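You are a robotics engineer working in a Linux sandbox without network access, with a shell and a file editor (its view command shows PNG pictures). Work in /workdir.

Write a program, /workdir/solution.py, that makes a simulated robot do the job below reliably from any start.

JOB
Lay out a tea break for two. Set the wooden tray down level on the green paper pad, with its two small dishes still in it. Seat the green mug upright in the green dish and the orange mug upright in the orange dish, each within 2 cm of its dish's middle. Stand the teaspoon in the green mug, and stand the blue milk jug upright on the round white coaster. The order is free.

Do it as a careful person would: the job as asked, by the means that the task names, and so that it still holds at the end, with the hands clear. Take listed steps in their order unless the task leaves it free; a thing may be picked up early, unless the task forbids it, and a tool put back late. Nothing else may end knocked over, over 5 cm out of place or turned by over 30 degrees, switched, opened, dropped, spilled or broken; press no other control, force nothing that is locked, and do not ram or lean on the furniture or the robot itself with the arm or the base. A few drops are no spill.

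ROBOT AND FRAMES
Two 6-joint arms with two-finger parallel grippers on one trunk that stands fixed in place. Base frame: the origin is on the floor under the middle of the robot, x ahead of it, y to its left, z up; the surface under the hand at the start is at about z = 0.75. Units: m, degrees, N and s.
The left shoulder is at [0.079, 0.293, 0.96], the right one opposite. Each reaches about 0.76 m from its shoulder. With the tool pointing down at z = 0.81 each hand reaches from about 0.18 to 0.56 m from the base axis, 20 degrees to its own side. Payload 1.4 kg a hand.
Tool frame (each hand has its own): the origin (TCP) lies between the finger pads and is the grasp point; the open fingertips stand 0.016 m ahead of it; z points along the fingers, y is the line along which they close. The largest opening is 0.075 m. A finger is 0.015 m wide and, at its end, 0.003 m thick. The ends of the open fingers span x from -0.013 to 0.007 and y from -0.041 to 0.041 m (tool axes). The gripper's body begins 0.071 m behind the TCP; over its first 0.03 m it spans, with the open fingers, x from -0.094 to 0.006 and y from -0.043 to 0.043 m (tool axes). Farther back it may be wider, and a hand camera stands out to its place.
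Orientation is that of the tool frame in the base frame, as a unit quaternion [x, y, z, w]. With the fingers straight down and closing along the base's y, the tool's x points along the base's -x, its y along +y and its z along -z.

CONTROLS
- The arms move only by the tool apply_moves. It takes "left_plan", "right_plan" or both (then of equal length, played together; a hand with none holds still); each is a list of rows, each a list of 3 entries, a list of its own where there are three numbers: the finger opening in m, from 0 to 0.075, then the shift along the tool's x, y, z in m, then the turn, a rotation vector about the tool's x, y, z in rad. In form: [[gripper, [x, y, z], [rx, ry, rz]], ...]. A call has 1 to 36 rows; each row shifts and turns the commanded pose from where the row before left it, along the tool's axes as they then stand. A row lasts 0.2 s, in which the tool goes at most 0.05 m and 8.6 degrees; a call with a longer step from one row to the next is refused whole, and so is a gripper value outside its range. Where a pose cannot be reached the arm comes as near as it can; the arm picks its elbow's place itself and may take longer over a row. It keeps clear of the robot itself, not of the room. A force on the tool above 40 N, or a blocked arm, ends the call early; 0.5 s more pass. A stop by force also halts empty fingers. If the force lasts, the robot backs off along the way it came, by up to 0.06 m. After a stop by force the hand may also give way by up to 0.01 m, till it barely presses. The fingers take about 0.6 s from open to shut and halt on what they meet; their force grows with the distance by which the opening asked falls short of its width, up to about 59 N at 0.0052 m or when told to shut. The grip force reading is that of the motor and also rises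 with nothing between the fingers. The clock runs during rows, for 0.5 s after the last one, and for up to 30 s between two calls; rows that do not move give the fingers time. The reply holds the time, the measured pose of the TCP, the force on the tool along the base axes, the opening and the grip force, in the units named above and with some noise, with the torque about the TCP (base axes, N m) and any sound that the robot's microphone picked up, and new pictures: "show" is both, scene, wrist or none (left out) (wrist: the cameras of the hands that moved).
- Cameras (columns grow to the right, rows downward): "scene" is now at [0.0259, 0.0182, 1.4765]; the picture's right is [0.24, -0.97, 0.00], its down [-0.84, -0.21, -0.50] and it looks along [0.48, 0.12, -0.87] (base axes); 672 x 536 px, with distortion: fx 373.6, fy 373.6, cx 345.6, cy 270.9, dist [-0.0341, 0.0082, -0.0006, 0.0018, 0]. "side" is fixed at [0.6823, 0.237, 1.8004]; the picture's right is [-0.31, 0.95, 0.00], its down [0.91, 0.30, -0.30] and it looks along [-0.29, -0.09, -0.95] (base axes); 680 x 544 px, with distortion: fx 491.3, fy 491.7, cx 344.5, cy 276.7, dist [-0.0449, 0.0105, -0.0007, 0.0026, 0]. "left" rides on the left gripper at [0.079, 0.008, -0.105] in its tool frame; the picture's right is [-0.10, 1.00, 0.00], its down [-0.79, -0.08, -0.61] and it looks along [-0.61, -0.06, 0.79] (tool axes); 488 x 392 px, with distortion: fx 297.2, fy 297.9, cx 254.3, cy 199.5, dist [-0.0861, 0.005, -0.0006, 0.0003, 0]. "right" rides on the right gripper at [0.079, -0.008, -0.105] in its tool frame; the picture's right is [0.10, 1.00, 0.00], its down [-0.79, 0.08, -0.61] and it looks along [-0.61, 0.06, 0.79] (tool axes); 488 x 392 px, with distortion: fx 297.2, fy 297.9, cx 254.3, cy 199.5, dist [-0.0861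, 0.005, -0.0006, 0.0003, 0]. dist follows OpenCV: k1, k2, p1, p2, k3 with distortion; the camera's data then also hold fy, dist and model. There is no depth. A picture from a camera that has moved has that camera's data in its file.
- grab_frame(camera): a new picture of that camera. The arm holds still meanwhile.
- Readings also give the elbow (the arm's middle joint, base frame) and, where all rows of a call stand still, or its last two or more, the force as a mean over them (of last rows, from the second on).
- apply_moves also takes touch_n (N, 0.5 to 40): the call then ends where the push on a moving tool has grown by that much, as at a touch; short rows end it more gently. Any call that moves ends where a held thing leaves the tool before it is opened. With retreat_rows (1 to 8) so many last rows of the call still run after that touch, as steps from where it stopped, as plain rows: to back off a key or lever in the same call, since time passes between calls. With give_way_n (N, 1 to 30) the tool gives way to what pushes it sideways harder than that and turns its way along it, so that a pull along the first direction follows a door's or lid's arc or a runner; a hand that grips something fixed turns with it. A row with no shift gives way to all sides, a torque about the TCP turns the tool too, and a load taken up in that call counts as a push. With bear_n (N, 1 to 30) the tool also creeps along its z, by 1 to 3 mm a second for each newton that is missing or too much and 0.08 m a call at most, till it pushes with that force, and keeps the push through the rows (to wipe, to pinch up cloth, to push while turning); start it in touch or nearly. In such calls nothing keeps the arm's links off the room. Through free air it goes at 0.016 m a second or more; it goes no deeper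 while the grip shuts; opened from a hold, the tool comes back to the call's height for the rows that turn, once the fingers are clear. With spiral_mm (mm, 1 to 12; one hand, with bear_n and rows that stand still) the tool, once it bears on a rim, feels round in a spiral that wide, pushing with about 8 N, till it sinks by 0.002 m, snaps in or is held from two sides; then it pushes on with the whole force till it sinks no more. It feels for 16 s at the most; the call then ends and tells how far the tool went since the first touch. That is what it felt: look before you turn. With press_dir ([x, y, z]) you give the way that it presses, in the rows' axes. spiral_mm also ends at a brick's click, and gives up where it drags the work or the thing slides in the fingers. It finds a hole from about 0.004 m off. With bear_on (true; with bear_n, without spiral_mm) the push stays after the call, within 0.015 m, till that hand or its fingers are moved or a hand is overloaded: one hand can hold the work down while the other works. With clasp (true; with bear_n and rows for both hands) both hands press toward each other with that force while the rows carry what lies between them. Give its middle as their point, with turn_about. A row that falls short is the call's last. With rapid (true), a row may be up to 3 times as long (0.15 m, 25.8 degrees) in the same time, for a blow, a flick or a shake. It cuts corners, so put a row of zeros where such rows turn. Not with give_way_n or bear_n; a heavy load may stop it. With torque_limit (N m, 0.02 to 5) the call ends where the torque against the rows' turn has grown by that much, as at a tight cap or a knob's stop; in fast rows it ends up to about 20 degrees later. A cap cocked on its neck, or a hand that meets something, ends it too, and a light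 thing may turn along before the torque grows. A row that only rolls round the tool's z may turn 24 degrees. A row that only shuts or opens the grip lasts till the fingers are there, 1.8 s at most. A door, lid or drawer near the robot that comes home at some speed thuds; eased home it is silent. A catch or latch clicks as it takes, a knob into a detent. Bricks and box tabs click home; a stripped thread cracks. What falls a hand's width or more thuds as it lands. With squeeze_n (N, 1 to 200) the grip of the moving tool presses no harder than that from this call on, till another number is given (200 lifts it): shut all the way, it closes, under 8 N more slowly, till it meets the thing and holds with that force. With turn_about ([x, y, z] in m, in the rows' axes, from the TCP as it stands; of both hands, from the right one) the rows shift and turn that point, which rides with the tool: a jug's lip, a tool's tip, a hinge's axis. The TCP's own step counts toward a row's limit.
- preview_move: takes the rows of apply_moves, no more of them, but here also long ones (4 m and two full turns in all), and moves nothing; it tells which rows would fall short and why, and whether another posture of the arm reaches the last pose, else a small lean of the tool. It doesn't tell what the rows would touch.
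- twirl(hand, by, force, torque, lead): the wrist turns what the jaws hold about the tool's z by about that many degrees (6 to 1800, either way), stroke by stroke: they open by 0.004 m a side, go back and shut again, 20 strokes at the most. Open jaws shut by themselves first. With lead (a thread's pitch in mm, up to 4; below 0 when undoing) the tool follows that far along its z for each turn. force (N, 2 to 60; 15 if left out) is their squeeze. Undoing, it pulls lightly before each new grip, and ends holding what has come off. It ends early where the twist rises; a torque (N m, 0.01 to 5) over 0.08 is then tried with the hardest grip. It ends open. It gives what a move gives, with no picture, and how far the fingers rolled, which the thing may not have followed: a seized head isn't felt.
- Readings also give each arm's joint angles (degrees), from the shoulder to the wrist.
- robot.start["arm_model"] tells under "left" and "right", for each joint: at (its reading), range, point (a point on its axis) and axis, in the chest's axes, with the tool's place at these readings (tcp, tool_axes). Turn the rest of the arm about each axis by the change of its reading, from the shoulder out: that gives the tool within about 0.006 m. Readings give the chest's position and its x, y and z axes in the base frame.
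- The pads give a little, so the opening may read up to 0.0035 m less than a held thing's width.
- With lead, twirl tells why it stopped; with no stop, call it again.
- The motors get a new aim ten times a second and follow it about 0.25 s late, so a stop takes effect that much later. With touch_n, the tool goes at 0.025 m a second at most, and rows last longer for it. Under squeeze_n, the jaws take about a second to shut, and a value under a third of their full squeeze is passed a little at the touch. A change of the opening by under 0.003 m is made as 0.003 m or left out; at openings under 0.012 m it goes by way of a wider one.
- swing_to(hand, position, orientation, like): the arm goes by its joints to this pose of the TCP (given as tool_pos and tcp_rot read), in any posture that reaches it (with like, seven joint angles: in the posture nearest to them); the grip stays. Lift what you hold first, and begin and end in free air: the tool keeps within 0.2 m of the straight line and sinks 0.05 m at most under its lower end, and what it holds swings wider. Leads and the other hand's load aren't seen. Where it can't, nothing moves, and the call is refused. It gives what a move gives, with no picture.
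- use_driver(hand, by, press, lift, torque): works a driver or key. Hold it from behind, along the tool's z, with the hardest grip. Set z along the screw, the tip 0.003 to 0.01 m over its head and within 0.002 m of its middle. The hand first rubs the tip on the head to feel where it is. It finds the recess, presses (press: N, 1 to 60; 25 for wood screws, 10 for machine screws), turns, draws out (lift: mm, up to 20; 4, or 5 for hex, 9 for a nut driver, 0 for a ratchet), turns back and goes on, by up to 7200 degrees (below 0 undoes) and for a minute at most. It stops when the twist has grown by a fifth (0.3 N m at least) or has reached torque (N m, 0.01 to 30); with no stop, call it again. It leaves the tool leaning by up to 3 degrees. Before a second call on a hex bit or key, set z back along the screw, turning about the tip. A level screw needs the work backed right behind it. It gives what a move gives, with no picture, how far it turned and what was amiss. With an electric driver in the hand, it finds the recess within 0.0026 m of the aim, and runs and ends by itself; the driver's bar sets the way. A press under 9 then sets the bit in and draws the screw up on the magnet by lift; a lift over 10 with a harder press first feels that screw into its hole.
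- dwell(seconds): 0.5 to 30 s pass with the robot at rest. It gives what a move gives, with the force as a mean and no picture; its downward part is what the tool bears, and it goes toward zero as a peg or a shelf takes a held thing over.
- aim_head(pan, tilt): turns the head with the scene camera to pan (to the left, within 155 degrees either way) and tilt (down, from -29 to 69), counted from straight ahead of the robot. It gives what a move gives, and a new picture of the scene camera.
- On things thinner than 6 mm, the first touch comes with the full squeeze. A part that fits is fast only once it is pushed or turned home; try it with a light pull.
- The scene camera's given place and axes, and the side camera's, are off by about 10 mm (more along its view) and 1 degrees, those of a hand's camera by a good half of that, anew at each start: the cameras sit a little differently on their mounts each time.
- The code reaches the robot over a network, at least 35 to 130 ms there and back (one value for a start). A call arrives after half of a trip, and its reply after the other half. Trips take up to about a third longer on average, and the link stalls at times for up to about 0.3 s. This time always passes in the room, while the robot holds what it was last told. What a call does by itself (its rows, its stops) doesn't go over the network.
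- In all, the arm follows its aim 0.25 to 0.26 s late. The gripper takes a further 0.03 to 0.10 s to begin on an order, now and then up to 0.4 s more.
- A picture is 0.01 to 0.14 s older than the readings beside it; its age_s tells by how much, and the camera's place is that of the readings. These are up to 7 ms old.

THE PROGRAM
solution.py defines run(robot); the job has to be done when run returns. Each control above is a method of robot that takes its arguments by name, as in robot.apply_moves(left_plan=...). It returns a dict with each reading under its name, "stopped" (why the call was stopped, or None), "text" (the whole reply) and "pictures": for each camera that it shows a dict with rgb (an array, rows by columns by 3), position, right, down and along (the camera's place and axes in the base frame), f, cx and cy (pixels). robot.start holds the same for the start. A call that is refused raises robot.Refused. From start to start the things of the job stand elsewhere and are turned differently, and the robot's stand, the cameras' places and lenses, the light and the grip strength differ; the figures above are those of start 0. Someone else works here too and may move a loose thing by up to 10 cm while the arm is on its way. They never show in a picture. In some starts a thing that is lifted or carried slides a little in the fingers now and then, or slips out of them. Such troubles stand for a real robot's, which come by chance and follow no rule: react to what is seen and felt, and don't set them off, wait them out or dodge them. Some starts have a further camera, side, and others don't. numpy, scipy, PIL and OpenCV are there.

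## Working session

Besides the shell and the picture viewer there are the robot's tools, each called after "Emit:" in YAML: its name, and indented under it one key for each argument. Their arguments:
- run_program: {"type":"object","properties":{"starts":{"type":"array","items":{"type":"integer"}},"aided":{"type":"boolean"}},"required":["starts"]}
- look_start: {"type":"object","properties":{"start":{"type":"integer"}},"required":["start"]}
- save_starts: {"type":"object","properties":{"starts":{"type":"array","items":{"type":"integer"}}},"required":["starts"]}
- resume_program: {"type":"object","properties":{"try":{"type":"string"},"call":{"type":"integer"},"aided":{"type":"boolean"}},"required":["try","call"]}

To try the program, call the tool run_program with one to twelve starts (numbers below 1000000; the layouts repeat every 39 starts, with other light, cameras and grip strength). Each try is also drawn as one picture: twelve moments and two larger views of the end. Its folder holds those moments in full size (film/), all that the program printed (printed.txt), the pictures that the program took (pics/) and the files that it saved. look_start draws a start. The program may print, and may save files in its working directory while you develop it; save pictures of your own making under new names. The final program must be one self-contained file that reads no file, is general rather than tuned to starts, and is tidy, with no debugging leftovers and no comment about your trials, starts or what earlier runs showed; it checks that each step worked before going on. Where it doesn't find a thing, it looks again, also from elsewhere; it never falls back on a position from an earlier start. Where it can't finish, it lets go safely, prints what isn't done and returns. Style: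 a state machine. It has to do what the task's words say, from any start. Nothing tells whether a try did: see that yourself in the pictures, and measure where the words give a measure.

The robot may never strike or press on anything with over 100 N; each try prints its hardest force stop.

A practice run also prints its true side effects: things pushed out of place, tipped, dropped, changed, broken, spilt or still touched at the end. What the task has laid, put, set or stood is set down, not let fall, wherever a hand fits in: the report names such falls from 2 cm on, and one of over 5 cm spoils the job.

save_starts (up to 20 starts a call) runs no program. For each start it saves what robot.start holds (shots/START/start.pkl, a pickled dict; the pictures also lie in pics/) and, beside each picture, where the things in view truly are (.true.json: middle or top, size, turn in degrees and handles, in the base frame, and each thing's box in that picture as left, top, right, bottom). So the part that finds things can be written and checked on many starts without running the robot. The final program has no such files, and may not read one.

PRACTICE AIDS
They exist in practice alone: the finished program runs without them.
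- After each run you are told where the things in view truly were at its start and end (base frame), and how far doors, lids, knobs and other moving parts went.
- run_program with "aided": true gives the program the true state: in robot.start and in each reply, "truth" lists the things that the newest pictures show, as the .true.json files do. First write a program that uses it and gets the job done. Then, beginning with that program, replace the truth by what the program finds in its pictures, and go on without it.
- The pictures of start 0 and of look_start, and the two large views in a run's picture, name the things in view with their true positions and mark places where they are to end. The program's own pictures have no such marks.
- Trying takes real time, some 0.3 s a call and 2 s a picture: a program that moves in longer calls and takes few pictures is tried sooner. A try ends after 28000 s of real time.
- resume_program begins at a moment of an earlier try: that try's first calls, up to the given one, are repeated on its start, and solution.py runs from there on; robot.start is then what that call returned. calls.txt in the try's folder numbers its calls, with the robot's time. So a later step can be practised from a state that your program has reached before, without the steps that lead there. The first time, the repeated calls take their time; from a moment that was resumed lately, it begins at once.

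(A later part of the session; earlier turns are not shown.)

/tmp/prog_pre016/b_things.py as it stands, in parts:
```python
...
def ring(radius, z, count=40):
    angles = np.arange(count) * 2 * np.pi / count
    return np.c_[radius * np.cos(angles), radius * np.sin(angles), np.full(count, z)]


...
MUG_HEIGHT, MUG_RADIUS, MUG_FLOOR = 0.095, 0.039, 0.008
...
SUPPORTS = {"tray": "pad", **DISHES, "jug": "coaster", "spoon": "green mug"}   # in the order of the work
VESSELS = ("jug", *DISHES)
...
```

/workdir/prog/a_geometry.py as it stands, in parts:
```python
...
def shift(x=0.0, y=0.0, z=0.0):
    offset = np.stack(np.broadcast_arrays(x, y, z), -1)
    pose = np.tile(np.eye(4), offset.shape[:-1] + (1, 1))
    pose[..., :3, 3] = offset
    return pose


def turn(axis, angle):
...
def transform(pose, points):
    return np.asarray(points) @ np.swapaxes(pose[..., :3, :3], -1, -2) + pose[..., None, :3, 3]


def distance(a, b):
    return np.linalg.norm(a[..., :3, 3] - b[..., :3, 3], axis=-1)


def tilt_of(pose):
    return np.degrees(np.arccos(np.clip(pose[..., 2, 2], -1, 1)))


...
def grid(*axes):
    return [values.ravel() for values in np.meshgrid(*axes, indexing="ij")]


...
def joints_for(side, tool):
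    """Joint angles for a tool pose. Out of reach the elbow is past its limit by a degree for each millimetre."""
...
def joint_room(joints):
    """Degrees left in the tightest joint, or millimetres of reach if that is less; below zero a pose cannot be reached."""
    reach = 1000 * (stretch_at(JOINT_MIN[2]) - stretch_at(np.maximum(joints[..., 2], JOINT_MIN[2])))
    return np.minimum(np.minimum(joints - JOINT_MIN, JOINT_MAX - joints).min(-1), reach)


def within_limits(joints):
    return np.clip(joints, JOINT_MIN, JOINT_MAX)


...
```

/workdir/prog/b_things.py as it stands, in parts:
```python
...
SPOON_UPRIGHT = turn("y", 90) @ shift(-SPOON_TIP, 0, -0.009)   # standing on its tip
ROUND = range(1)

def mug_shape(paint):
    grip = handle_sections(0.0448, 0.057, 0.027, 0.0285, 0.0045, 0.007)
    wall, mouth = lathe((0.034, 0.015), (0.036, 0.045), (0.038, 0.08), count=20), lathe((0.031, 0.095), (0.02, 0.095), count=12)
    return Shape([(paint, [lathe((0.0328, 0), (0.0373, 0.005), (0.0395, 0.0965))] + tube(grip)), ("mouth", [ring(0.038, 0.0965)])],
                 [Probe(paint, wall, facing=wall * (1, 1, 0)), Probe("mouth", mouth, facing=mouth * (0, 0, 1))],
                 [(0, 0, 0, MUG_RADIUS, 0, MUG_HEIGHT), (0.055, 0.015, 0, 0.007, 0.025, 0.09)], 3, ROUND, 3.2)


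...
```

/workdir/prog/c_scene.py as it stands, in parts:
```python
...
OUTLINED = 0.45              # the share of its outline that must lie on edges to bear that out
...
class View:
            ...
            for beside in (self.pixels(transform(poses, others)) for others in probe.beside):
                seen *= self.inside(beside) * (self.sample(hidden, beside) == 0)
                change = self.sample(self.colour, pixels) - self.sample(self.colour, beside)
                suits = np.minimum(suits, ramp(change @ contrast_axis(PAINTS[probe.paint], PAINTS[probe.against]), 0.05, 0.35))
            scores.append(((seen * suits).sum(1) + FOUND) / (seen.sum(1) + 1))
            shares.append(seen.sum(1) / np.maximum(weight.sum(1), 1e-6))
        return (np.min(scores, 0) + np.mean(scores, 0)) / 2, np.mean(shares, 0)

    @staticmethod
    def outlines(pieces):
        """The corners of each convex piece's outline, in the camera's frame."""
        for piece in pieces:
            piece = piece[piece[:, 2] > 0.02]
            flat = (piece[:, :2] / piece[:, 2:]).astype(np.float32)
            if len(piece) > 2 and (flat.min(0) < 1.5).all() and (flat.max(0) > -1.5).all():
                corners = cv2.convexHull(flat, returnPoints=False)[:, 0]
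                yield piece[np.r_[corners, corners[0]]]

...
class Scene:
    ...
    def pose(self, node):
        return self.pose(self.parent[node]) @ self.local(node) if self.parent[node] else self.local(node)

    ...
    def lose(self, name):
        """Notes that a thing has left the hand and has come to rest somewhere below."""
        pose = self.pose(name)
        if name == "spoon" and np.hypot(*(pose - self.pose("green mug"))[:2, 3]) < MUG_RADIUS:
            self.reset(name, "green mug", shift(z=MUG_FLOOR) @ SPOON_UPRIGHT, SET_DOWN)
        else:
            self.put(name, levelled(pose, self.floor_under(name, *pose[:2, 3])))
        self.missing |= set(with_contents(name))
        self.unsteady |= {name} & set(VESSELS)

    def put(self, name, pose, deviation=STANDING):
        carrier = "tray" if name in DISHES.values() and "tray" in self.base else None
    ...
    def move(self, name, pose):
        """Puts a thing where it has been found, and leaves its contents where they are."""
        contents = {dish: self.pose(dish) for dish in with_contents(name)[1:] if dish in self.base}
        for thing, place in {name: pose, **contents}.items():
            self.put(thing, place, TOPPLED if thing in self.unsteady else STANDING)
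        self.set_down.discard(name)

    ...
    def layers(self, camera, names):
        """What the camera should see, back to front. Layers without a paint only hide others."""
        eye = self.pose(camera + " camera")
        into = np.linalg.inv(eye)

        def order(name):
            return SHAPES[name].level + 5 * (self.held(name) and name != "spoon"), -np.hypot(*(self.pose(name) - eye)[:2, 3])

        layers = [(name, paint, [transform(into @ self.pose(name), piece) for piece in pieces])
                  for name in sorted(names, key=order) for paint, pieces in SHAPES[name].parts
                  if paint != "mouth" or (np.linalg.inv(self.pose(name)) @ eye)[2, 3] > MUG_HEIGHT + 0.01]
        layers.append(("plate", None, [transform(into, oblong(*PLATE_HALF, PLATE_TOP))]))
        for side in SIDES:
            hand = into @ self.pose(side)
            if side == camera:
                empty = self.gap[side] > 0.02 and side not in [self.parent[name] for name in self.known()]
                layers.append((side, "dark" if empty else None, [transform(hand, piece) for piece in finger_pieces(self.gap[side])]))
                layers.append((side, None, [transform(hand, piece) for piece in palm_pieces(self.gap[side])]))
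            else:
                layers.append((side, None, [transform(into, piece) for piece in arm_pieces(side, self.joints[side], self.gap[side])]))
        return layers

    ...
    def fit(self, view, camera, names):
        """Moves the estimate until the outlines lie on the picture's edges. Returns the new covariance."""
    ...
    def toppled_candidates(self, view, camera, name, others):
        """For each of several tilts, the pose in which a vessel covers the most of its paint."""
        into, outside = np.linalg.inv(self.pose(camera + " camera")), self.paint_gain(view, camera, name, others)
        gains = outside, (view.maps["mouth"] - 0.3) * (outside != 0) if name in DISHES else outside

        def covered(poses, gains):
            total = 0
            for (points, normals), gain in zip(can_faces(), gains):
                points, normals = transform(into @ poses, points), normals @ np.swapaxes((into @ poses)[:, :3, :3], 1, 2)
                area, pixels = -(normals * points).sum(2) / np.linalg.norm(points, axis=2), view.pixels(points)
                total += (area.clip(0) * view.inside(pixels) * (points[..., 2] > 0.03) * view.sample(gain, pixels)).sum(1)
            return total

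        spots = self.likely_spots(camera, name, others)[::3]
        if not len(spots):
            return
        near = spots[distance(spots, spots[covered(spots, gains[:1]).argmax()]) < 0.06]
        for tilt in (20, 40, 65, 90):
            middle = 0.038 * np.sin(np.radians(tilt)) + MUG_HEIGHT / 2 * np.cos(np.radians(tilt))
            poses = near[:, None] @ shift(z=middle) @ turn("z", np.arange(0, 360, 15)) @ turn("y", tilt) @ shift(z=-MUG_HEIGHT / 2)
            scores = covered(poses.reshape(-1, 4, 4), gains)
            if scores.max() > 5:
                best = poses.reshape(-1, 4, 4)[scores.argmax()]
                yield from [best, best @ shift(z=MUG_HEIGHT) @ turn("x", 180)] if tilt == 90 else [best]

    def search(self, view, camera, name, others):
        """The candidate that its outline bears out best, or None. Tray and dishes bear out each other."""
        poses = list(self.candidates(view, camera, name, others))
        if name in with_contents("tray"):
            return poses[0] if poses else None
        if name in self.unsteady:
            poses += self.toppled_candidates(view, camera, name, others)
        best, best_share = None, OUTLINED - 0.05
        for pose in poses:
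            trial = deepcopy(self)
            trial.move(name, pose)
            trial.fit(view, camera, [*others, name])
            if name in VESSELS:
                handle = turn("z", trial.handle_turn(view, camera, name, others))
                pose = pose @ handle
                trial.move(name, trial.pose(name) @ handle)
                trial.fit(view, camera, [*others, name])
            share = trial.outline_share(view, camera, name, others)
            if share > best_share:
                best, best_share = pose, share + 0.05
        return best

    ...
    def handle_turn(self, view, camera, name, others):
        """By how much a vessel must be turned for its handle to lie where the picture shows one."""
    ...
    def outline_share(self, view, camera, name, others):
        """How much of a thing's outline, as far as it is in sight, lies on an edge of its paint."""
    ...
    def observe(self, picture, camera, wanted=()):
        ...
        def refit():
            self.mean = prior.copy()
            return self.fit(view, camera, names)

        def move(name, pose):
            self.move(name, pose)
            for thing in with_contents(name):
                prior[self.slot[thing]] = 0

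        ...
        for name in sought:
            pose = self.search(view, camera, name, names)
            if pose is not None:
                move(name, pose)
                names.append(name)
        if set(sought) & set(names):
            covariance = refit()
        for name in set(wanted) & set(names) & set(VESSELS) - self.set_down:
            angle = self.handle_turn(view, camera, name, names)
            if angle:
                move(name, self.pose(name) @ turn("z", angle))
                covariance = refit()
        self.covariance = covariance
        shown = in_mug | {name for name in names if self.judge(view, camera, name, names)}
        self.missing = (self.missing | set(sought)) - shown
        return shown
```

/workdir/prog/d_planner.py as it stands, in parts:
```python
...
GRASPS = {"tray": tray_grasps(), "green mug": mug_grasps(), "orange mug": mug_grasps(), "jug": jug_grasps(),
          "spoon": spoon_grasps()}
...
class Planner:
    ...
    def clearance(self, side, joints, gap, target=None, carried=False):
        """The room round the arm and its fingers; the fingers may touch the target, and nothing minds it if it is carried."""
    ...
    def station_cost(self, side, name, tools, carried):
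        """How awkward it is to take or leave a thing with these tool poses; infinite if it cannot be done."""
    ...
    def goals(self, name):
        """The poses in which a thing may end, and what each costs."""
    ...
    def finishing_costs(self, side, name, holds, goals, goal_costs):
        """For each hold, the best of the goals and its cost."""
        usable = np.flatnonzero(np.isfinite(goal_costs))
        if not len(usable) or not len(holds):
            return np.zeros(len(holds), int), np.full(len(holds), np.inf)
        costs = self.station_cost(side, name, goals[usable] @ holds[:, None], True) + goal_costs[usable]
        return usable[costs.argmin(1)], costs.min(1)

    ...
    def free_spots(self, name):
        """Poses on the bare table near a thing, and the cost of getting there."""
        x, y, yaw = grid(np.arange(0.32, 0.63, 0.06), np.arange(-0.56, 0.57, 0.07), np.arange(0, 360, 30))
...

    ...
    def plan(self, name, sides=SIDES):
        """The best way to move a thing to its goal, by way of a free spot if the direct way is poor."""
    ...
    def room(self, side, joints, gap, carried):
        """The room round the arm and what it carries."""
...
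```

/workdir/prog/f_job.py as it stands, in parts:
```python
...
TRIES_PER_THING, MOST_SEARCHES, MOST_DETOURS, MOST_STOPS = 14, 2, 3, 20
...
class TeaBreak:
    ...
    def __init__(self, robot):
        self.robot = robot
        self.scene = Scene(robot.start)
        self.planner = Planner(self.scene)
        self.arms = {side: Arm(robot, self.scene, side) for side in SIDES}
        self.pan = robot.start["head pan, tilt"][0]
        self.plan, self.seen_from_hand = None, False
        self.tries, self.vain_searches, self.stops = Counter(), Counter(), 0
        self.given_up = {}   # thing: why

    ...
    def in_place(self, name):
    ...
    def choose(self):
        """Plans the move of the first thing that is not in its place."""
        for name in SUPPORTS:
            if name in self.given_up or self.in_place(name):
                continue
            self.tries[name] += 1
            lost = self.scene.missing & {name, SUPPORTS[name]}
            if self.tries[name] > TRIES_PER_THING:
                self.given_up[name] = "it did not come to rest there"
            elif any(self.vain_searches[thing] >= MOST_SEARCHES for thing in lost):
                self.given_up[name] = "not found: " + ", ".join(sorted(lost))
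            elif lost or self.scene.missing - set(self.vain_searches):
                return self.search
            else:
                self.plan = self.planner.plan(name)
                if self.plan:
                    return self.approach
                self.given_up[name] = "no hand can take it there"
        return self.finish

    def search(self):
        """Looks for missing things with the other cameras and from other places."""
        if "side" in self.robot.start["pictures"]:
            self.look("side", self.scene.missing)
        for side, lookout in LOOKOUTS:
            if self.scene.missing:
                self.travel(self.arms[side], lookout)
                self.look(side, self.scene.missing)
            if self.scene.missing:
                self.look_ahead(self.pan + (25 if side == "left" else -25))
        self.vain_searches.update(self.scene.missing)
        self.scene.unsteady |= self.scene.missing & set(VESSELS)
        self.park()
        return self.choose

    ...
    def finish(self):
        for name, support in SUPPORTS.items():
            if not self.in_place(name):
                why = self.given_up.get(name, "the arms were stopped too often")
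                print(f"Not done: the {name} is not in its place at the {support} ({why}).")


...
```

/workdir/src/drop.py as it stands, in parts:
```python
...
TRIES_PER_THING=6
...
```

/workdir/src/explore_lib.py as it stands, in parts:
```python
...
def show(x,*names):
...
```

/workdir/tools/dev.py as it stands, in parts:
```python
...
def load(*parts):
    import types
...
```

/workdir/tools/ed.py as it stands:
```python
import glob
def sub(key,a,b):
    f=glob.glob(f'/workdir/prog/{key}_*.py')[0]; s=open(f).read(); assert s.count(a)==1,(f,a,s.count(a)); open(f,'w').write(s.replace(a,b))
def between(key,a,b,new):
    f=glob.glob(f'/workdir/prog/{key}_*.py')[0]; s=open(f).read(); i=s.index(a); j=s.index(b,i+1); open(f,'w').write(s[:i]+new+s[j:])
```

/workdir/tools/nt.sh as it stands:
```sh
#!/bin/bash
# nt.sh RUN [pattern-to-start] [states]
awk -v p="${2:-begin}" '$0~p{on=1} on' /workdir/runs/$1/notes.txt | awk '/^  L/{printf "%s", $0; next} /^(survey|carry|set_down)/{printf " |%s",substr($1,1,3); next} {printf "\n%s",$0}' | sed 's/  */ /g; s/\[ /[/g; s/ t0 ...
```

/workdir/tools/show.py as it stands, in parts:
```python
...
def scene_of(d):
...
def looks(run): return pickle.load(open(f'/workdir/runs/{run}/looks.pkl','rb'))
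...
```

```bash
cd /workdir && for n in 9 30 36; do echo == $n; tools/nt.sh 016_start$n "^DROP" 40 300 | grep -v "^lift\|^let_go"; done
```

```text
== 9
DROP green mug -0.015
recover c57 t120 green mug l [429 -157 880] gap30.1
back_off c57 t120 green mug l [429 -157 880] gap30.1 off[-27 -1 -26 -2 2 -3] |sur L24sc gm(-52 29 51 y159 t50/89) 
approach c62 t132 green mug r [251 -519 1020] gap39.8 cost2.3 tilt35 L25ri gm(-32 -30 60 y-7 t82/89) 
back_off c64 t140 green mug r [464 -64 937] gap39.8 off[-77 73 72 97 -62 51] |sur L26sc gm(-33 -31 62 y-5 t84/89) 
approach c69 t154 green mug l [248 521 1021] gap40.1 cost2.1 tilt64 L27le gm(-40 -31 68 y1 t89/89) L28le gm(-39 -33 68 y1 t89/89) L29le gm(-39 -33 64 y1 t89/89) L30le gm(-38 -33 67 y2 t89/89) 
grasp c77 t166 green mug l [489 -21 843] gap40.0 off[3 -8 -42 0 0 0] L31le gm(-35 -28 69 y2 t89/89) L32le gm(-37 -28 70 y2 t89/89) L33le gm(-38 -28 70 y2 t89/89) 
approach c104 t213 green mug r [253 -517 1022] gap39.8 cost0.2 tilt10 L42ri gm(0 1 1) L43ri gm(0 1 1) 
grasp c108 t220 green mug r [355 -183 904] gap39.8 off[-1 1 -41 0 0 0] L44ri gm(0 1 1) 
approach c127 t250 orange mug r [249 -521 1019] gap26.8 cost0.2 tilt0 L52ri om(3 0 0) L53ri om(3 0 0) 
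grasp c131 t258 orange mug r [265 -390 874] gap40.0 off[-1 0 -40 0 0 0] L54ri om(3 0 0) 
DROP orange mug -0.022
recover c139 t273 orange mug r [296 -346 890] gap29.7
back_off c139 t273 orange mug r [296 -346 890] gap29.7 off[-1 1 -43 0 0 -3] |sur L56sc om(-3 -6 6 y2 t8/9) 
approach c144 t283 orange mug r [249 -519 1020] gap39.8 cost0.4 tilt8 L57ri om(-5 -6 11 y1 t9/9) L58ri om(-5 -6 11 y1 t9/9) 
grasp c148 t292 orange mug r [346 -289 906] gap39.8 off[0 -1 -42 0 0 0] L59ri om(-4 -6 11 t9/9) 
finish c167 t322 

== 30
DROP green mug -0.02
recover c88 t166 green mug r [359 -108 890] gap30.4
back_off c88 t166 green mug r [359 -108 890] gap30.4 off[-10 2 -44 1 1 4] |sur L32sc gm(6 3 -4 y31 t7/9) 
approach c93 t177 green mug r [252 -523 1024] gap40.3 cost0.2 tilt6 L33ri gm(3 5 13 y1 t9/9) 
back_off c95 t186 green mug r [403 -166 961] gap40.3 off[-21 -13 -89 -1 2 -29] |sur L34sc gm(3 6 13 y22 t9/9) 
approach c100 t199 green mug r [253 -523 1024] gap40.3 cost0.2 tilt9 L35ri gm(0 5 13 y2 t8/9) 
back_off c102 t203 green mug r [350 -200 969] gap40.3 off[-19 2 -105 0 -3 -21] |sur L36sc gm(2 7 15 y2 t9/9) 
approach c107 t213 green mug r [254 -524 1023] gap40.3 cost0.3 tilt9 L37ri gm(2 7 13 y2 t9/9) L38ri gm(2 7 12 y1 t9/9) L39ri gm(2 6 12 y1 t9/9) 
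grasp c113 t223 green mug r [389 -136 913] gap40.3 off[-2 0 -40 0 0 0] L40ri gm(2 6 12 y1 t9/9) 
approach c133 t263 orange mug r [254 -523 1023] gap27.6 cost0.1 tilt0 L48ri om(4 -1 0 y1) L49ri om(4 -1 0 y1) L50ri om(4 0 0 y1) 
grasp c139 t272 orange mug r [260 -473 874] gap39.4 off[-1 -2 -41 1 0 0] L51ri om(3 -1 1 y1) 
DROP orange mug -0.027
recover c148 t289 orange mug r [273 -314 888] gap30.4
back_off c148 t289 orange mug r [273 -314 888] gap30.4 off[0 3 -41 1 0 -7] |sur L53sc om(2 -12 -12 y2 t8/9) 
approach c153 t299 orange mug r [255 -523 1024] gap40.3 cost0.4 tilt4 L54ri om(-5 -6 10 y1 t9/9) L55ri om(-5 -7 10 y1 t9/9) L56ri om(-4 -7 10 y1 t9/9) 
grasp c159 t312 orange mug r [320 -298 906] gap40.3 off[0 -2 -40 0 0 0] L57ri om(-4 -6 9 y1 t9/9) 
finish c178 t342 

== 36
DROP green mug -0.013
recover c51 t112 green mug l [400 -64 882] gap30.0
back_off c51 t112 green mug l [400 -64 882] gap30.0 off[19 -3 -31 3 -10 1] |sur L20sc gm(-4 50 72 y-162 t89/89) 
approach c56 t124 green mug r [251 -523 1021] gap25.6 cost5.5 tilt42 L21ri gm(-4 50 74 y180 t90/89) L22ri gm(-3 56 82 y3 t103/89) 
back_off c60 t135 green mug r [406 -32 840] gap39.6 off[18 71 -54 56 -12 38] |sur L23sc gm(-3 56 82 y3 t102/89) 
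approach c65 t150 orange mug r [247 -519 1019] gap39.6 cost0.3 tilt9 L24ri gm?(-4 57 83 y4 t103/89) om(-4 -1 0 y-1) L25ri gm?(-3 57 83 y4 t103/89) om(-4 -1 0 y-1) 
grasp c69 t158 orange mug r [492 -358 872] gap39.6 off[-1 1 -40 0 0 0] L26ri gm?(-3 57 84 y4 t103/89) om(-4 -1 0 y-1) 
DROP orange mug 0.029
recover c77 t173 orange mug r [468 -275 877] gap29.8
back_off c77 t173 orange mug r [468 -275 877] gap29.8 off[-8 0 -37 0 1 2] |sur L28sc gm(-3 57 84 y4 t102/89) om(-63 -11 71 y-134 t96/89) 
finish c82 t183 
```

View /workdir/runs/016_start36/film.png

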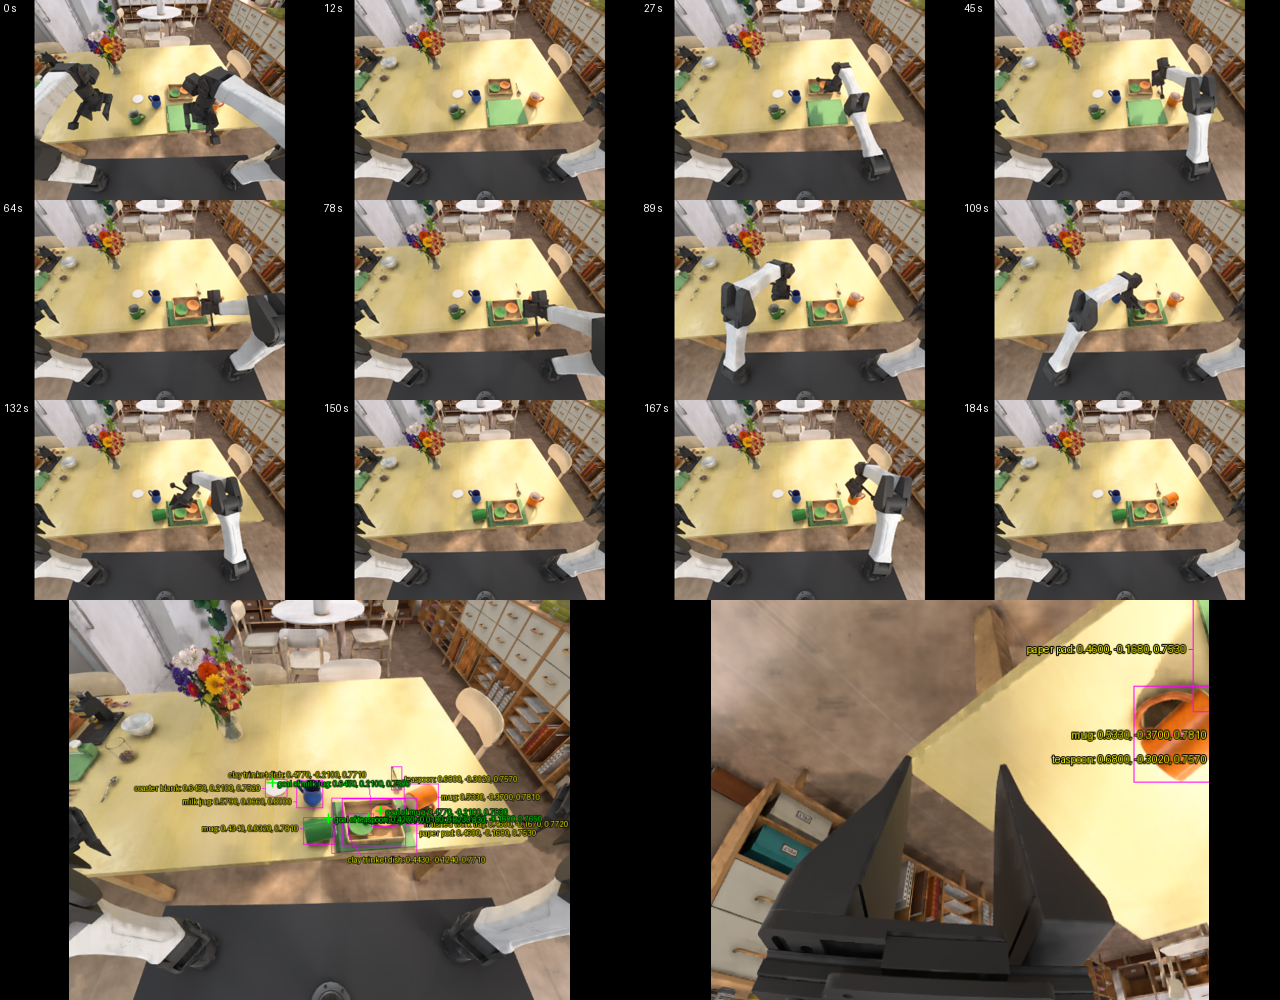

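```bash
cd /workdir && cat tools/show.py tools/redo.py; OMP_NUM_THREADS=1 python3 tools/show.py 016_start36 20 21 22 23 28; cp out/m1.png out/m2.png;  OMP_NUM_THREADS=1 python3 tools/show.py 016_start6 18 19 29 33
```

```text
from dev import *
S=load('abc')
def scene_of(d):
    sc=S.Scene.__new__(S.Scene); import copy; sc.__dict__=copy.deepcopy(d); sc.__dict__.setdefault("refuted",{k:[] for k in S.SHAPES}); sc.__dict__.setdefault("unsteady",set()); sc.__dict__.setdefault("set_down",set()); return sc
def pic_of(L):
    p=dict(L['picture']); p['rgb']=cv2.imdecode(p['rgb'],1); return p
def looks(run): return pickle.load(open(f'/workdir/runs/{run}/looks.pkl','rb'))
if __name__=='__main__':
    ims=[];lab=[]; redo='-r' in sys.argv; raw='-n' in sys.argv
    for a in sys.argv[1:]:
        if a[0]=='-': continue
        if '_' in a: LK=looks(a); continue
        L=LK[int(a)]; p=pic_of(L); sc=scene_of(L['before' if redo else 'after'])
        if redo: print(a,sorted(sc.observe(p,L['camera'],L['wanted'])))
        im=p['rgb'][...,::-1].copy() if raw else draw(S,sc,p,L['camera'],1)
        if L['camera']=='scene' and '-f' not in sys.argv:
            c=S.View(p).pixels((np.linalg.inv(sc.pose('scene camera'))@sc.pose('tray'))[:3,3]); im=draw(S,sc,p,'scene',2.5) if not raw else cv2.resize(im,None,fx=2.5,fy=2.5)
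            im=cv2.getRectSubPix(im,(488,392),tuple(c*2.5))
        ims.append(cv2.resize(im,(488,392))); lab.append(a)
    mont(ims,'out/m1.png',min(4,len(ims)),1,lab)
# redo.py RUN name look [look...] : replays looks in a chain from the first one's state, with the thing marked unsteady
from show import *
ims=[];lab=[]
for spec in sys.argv[1:]:
    run,name,ks=spec.split(':'); LK=looks(run); sc=None
    for k in map(int,ks.split(',')):
        L=LK[k]; p=pic_of(L)
        if sc is None: sc=scene_of(L['before']); sc.unsteady|={name}&set(S.VESSELS)
        else:
            b=L['before']
            for s in S.SIDES:
                T=b['base'][s+' joints']; 
            sc.read({**{s+'_tool_pos':b['base'][s+' joints'][:3,3] for s in S.SIDES},**{s+'_tcp_rot':S.Rotation.from_matrix(b['base'][s+' joints'][:3,:3]).as_quat() for s in S.SIDES},**{s+'_finger_gap':b['gap'][s] for s in S.SIDES}})
        t0=time.time(); shown=sc.observe(p,L['camera'],L['wanted']); T=sc.pose(name)
        tr=[(np.round(np.array(t['centre'])*1000).astype(int),t['tilt']) for t in L['truth'] if name.split()[-1] in t['name'] and np.hypot(*(np.array(t['centre'])-T[:3,3])[:2])<.15]
        print(run,k,L['camera'],name in shown,np.round((T@S.shift(z=.048))[:3,3]*1000).astype(int),'tilt %.0f'%S.tilt_of(T),'share %.2f'%sc.outline_share(S.View(p),L['camera'],name,[n for n in sc.known() if n not in sc.missing]),tr,'%.1fs'%(time.time()-t0))
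        if L['camera'] in('scene','side'):
            c=S.View(p).pixels((np.linalg.inv(sc.pose(L['camera']+' camera'))@T@S.shift(z=.048))[:3,3]); im=cv2.getRectSubPix(draw(S,sc,p,L['camera'],2.5),(488,392),tuple(c*2.5))
        else: im=draw(S,sc,p,L['camera'],1)
        ims.append(im); lab.append('%s %d'%(run[1:3]+run[9:],k))
mont(ims,'out/m1.png',min(4,len(ims)),1,lab)
```

View /workdir/out/m2.png

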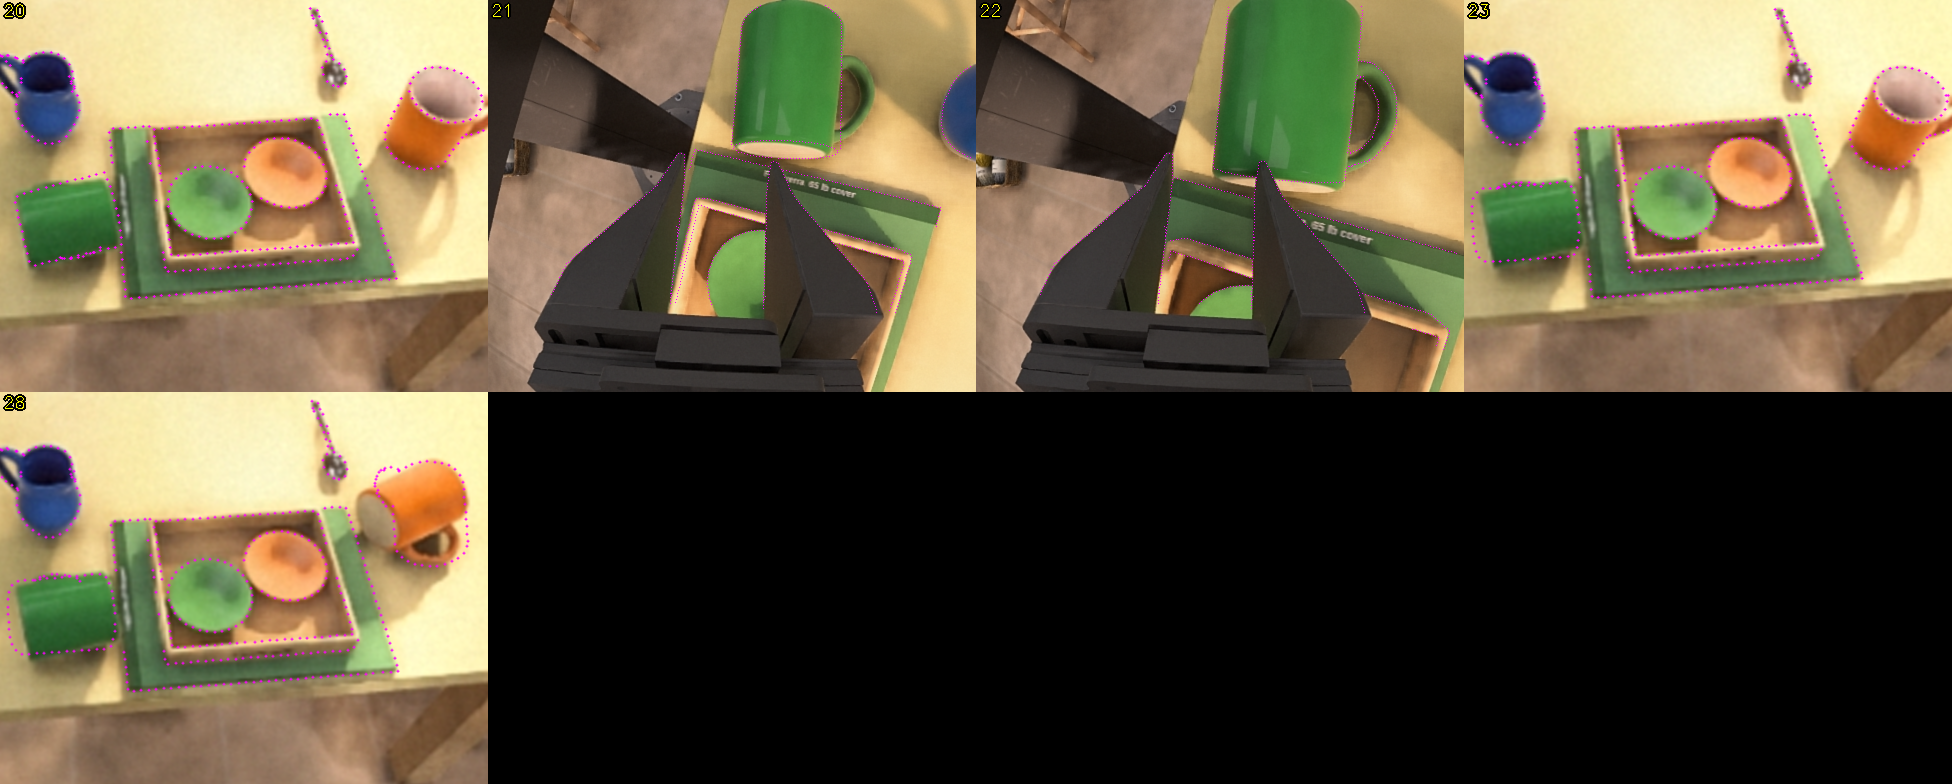

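View /workdir/out/m1.png

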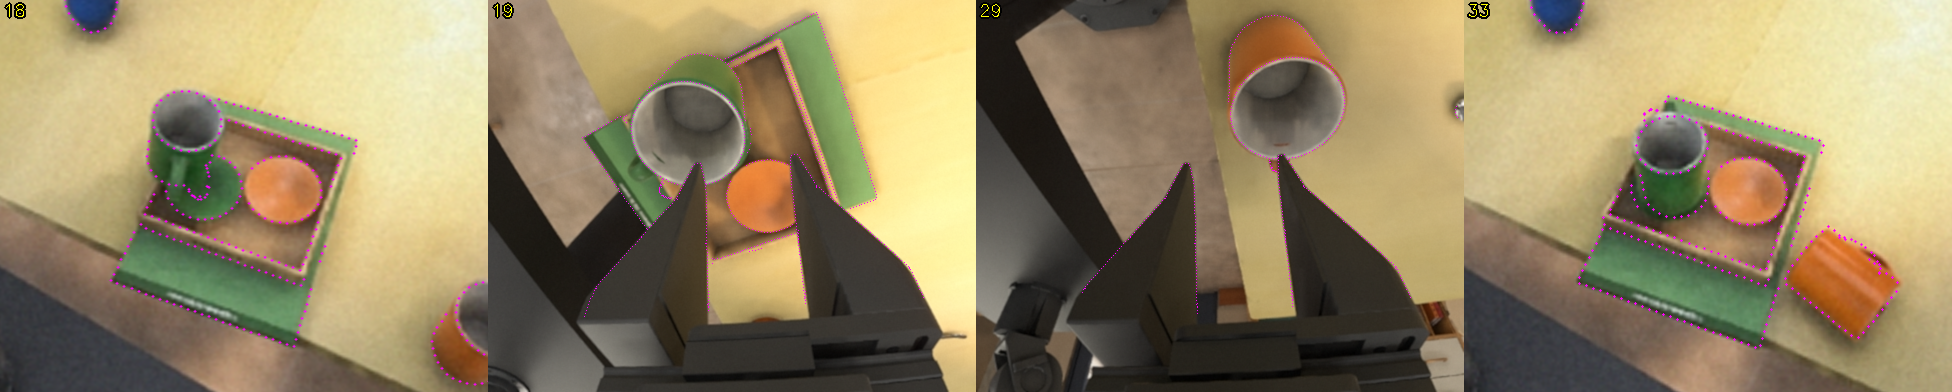

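```bash
cd /workdir && cat > /tmp/p6.py <<'E'
import sys; sys.path.insert(0,'tools')
from show import *
import show
S=load('abcd'); show.S=S
L=looks('016_start6')[33]; sc=scene_of(L['after']); P=S.Planner(sc); n='orange mug'; T=sc.pose(n); print(T)
G,H,C=S.GRASPS[n]; around,heading,tilt=S.grid(np.arange(45,316,15),(-90,90),np.arange(-10,51,10))
for side in S.SIDES:
    tools=T@G; j=S.joints_for(side,tools); room=S.joint_room(j); cl=P.clearance(side,S.within_limits(j),.04,n); c=P.station_cost(side,n,tools,False)
    for i in np.argsort(-np.minimum(room/1000,cl))[:8]: print(side,around[i],heading[i],tilt[i],np.round(j[i]),'room %.0f clear %.3f cost %.1f'%(room[i],cl[i],c[i]),P.finishing_costs(side,n,H[i:i+1],*P.goals(n))[1])
print(len(P.free_spots(n)[0]))
E
OMP_NUM_THREADS=1 python3 /tmp/p6.py
```

```text
[[ 0.8647 -0.4456  0.2318  0.3556]
 [-0.1924  0.1324  0.9723 -0.0133]
 [-0.4639 -0.8854  0.0287  0.784 ]
 [ 0.      0.      0.      1.    ]]
left 180 -90 50 [-16.  49.  97.  59.  40. -94.] room 23 clear 0.000 cost inf [0.98]
left 195 -90 50 [-16.  59.  81.  80.  41. -94.] room 7 clear -0.001 cost inf [1.4297]
left 315 90 50 [-16.  39. 117.   5.  37. -93.] room 24 clear -0.005 cost inf [0.0503]
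left 165 -90 50 [-17.  41. 111.  38.  39. -95.] room 22 clear -0.013 cost inf [0.8065]
left 195 -90 40 [-14.  59.  87.  75.  49. -92.] room 12 clear -0.015 cost inf [0.9714]
left 300 90 50 [-17.  35. 129. -18.  37. -92.] room 25 clear -0.017 cost inf [0.0538]
left 315 90 40 [-14.  44. 114.   5.  48. -90.] room 27 clear -0.017 cost inf [0.037]
left 270 90 50 [-17.  42. 146. -71.  36. -90.] room 16 clear -0.019 cost inf [0.08]
right 120 -90 50 [ 63.  92. -73. 107.  33.  11.] room -92 clear -0.049 cost inf [0.729]
right 135 -90 50 [ 61.  90. -75. 107.  23.  -1.] room -94 clear -0.040 cost inf [0.3981]
right 105 -90 50 [ 65.  94. -79. 109.  43.  24.] room -98 clear -0.060 cost inf [1.3921]
right 150 -90 50 [ 59.  88. -82. 109.  13. -13.] room -101 clear -0.034 cost inf [0.2752]
right 285 90 50 [ 60.  89. -82. 111.  46.  19.] room -101 clear -0.030 cost inf [0.0442]
right 300 90 50 [ 57.  88. -85. 108.  36.   5.] room -104 clear -0.024 cost inf [0.0331]
right 270 90 50 [ 62.  91. -87. 119.  55.  38.] room -106 clear -0.025 cost inf [0.0647]
right 90 -90 50 [ 65.  98. -92. 116.  52.  41.] room -111 clear -0.077 cost inf [2.738]
215
```

```bash
cd /workdir && cat > /tmp/e2.py <<'E'
import sys; sys.path.insert(0,'tools')
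from ed import *
sub('b','''("mouth", [ring(0.038, 0.0965)])],''','''("mouth", [ring(0.038, 0.0965)]),
                  ("mouth", [ring(0.032, 0)])],''')
sub('b','''ROUND = range(1)''','''END_FOR_END = shift(z=MUG_HEIGHT) @ turn("x", 180)
ROUND = range(1)''')
sub('c','''                  if paint != "mouth" or (np.linalg.inv(self.pose(name)) @ eye)[2, 3] > MUG_HEIGHT + 0.01]
''','''                  if paint != "mouth" or in_view(name, pieces[0][0, 2])]
''')
sub('c','''        layers = [(name, paint, [transform(into @ self.pose(name), piece)''','''        def in_view(mug, end):
            return ((np.linalg.inv(self.pose(mug)) @ eye)[2, 3] - end) * np.sign(end - MUG_HEIGHT / 2) > 0.01

        layers = [(name, paint, [transform(into @ self.pose(name), piece)''')
sub('c','best @ shift(z=MUG_HEIGHT) @ turn("x", 180)]','best @ END_FOR_END]')
between('c','''        best, best_share = None, OUTLINED - 0.05''','''    @staticmethod
    def ranks''','''        return self.best_outlined(view, camera, name, others, poses)

    def best_outlined(self, view, camera, name, others, poses):
        best, best_share = None, OUTLINED - 0.05
        for pose in poses:
            trial = deepcopy(self)
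            trial.move(name, pose)
            trial.fit(view, camera, {*others, name})
            if name in VESSELS:
                handle = turn("z", trial.handle_turn(view, camera, name, others))
                pose = pose @ handle
                trial.move(name, trial.pose(name) @ handle)
                trial.fit(view, camera, {*others, name})
            share = trial.outline_share(view, camera, name, others)
            if name in self.unsteady & set(self.base):   # a vessel that topples keeps its foot near where it was
                share -= 0.1 * (distance(pose @ END_FOR_END, self.pose(name)) < distance(pose, self.pose(name)))
            if share > best_share:
                best, best_share = pose, share + 0.05
        return best

''')
sub('c','''            angle = self.handle_turn(view, camera, name, names)
            if angle:
                move(name, self.pose(name) @ turn("z", angle))
                covariance = refit()
''','''            pose = self.pose(name)
            if tilt_of(pose) > 60:
                turned = self.best_outlined(view, camera, name, names, [pose, pose @ END_FOR_END])
            else:
                turned = pose @ turn("z", self.handle_turn(view, camera, name, names))
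            if turned is not None and not np.allclose(turned, pose):
                move(name, turned)
                covariance = refit()
''')
between('f','''        for name in SUPPORTS:
            if name in self.given_up''','''    def search(self):''','''        for name in SUPPORTS:
            if self.in_place(name):
                continue
            lost = self.scene.missing & {name, SUPPORTS[name]}
            if self.tries[name] >= TRIES_PER_THING:
                self.hindrance[name] = "it did not come to rest there"
            elif any(self.vain_searches[thing] >= MOST_SEARCHES for thing in lost):
                self.hindrance[name] = "not found: " + ", ".join(sorted(lost))
            elif lost or self.scene.missing - set(self.vain_searches):
                return self.search
            else:
                self.plan = self.planner.plan(name)
                if self.plan:
                    self.tries[name] += 1
                    return self.approach
                self.hindrance[name] = "no hand can take it there"
        return self.finish

''')
sub('f','self.given_up = {}   # thing: why','self.hindrance = {}   # what keeps a thing from its place')
sub('f','self.given_up.get','self.hindrance.get')
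E
python3 /tmp/e2.py; sed -i "s/'tilt %.0f'%S.tilt_of(T)/'tilt %.0f'%S.tilt_of(T),np.round(T[:2,2],1)/" tools/redo.py; OMP_NUM_THREADS=1 python3 tools/redo.py "016_start36:green mug:20" "016_start36:green mug:21" "016_start36:green mug:22" "016_start36:orange mug:28" "016_start6:orange mug:33" "016_start0:green mug:16,17,18" "016_start0:orange mug:34,35,37" "016_start9:green mug:24"
```

```text
016_start36 20 scene True [418  25 788] tilt 86 [-0.2  1. ] share 0.59 [(array([434,  31, 781]), 89)] 3.8s
016_start36 21 right True [417  27 789] tilt 100 [ 0.2 -1. ] share 0.57 [(array([434,  31, 781]), 89)] 1.2s
016_start36 22 right True [414  34 790] tilt 103 [ 0.2 -1. ] share 0.83 [(array([434,  32, 781]), 89)] 4.4s
016_start36 28 scene False [ 491 -304  804] tilt 0 [0. 0.] share 0.07 [(array([ 533, -370,  781]), 89)] 3.5s
016_start6 33 scene True [368  35 785] tilt 92 [-0.2 -1. ] share 0.82 [(array([379,  25, 781]), 89)] 3.6s
016_start0 16 scene True [348 261 793] tilt 74 [-0.2  0.9] share 0.55 [(array([342, 257, 781]), 89)] 3.9s
016_start0 17 side True [350 254 787] tilt 87 [-0.1  1. ] share 0.86 [(array([342, 257, 781]), 89)] 1.0s
016_start0 18 left True [352 251 790] tilt 89 [-0.1  1. ] share 0.76 [(array([342, 257, 781]), 89)] 1.1s
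016_start0 34 scene True [ 433 -129  797] tilt 82 [ 0.2 -1. ] share 0.59 [(array([ 426, -129,  781]), 89)] 3.7s
016_start0 35 right True [ 441 -125  791] tilt 90 [ 0.3 -1. ] share 0.74 [(array([ 426, -129,  781]), 89)] 1.4s
016_start0 37 right True [ 442 -124  790] tilt 90 [ 0.3 -1. ] share 0.61 [(array([ 426, -129,  781]), 89)] 1.5s
016_start9 24 scene True [432 -43 801] tilt 50 [ 0.7 -0.2] share 0.45 [(array([440, -49, 781]), 89)] 3.0s
```

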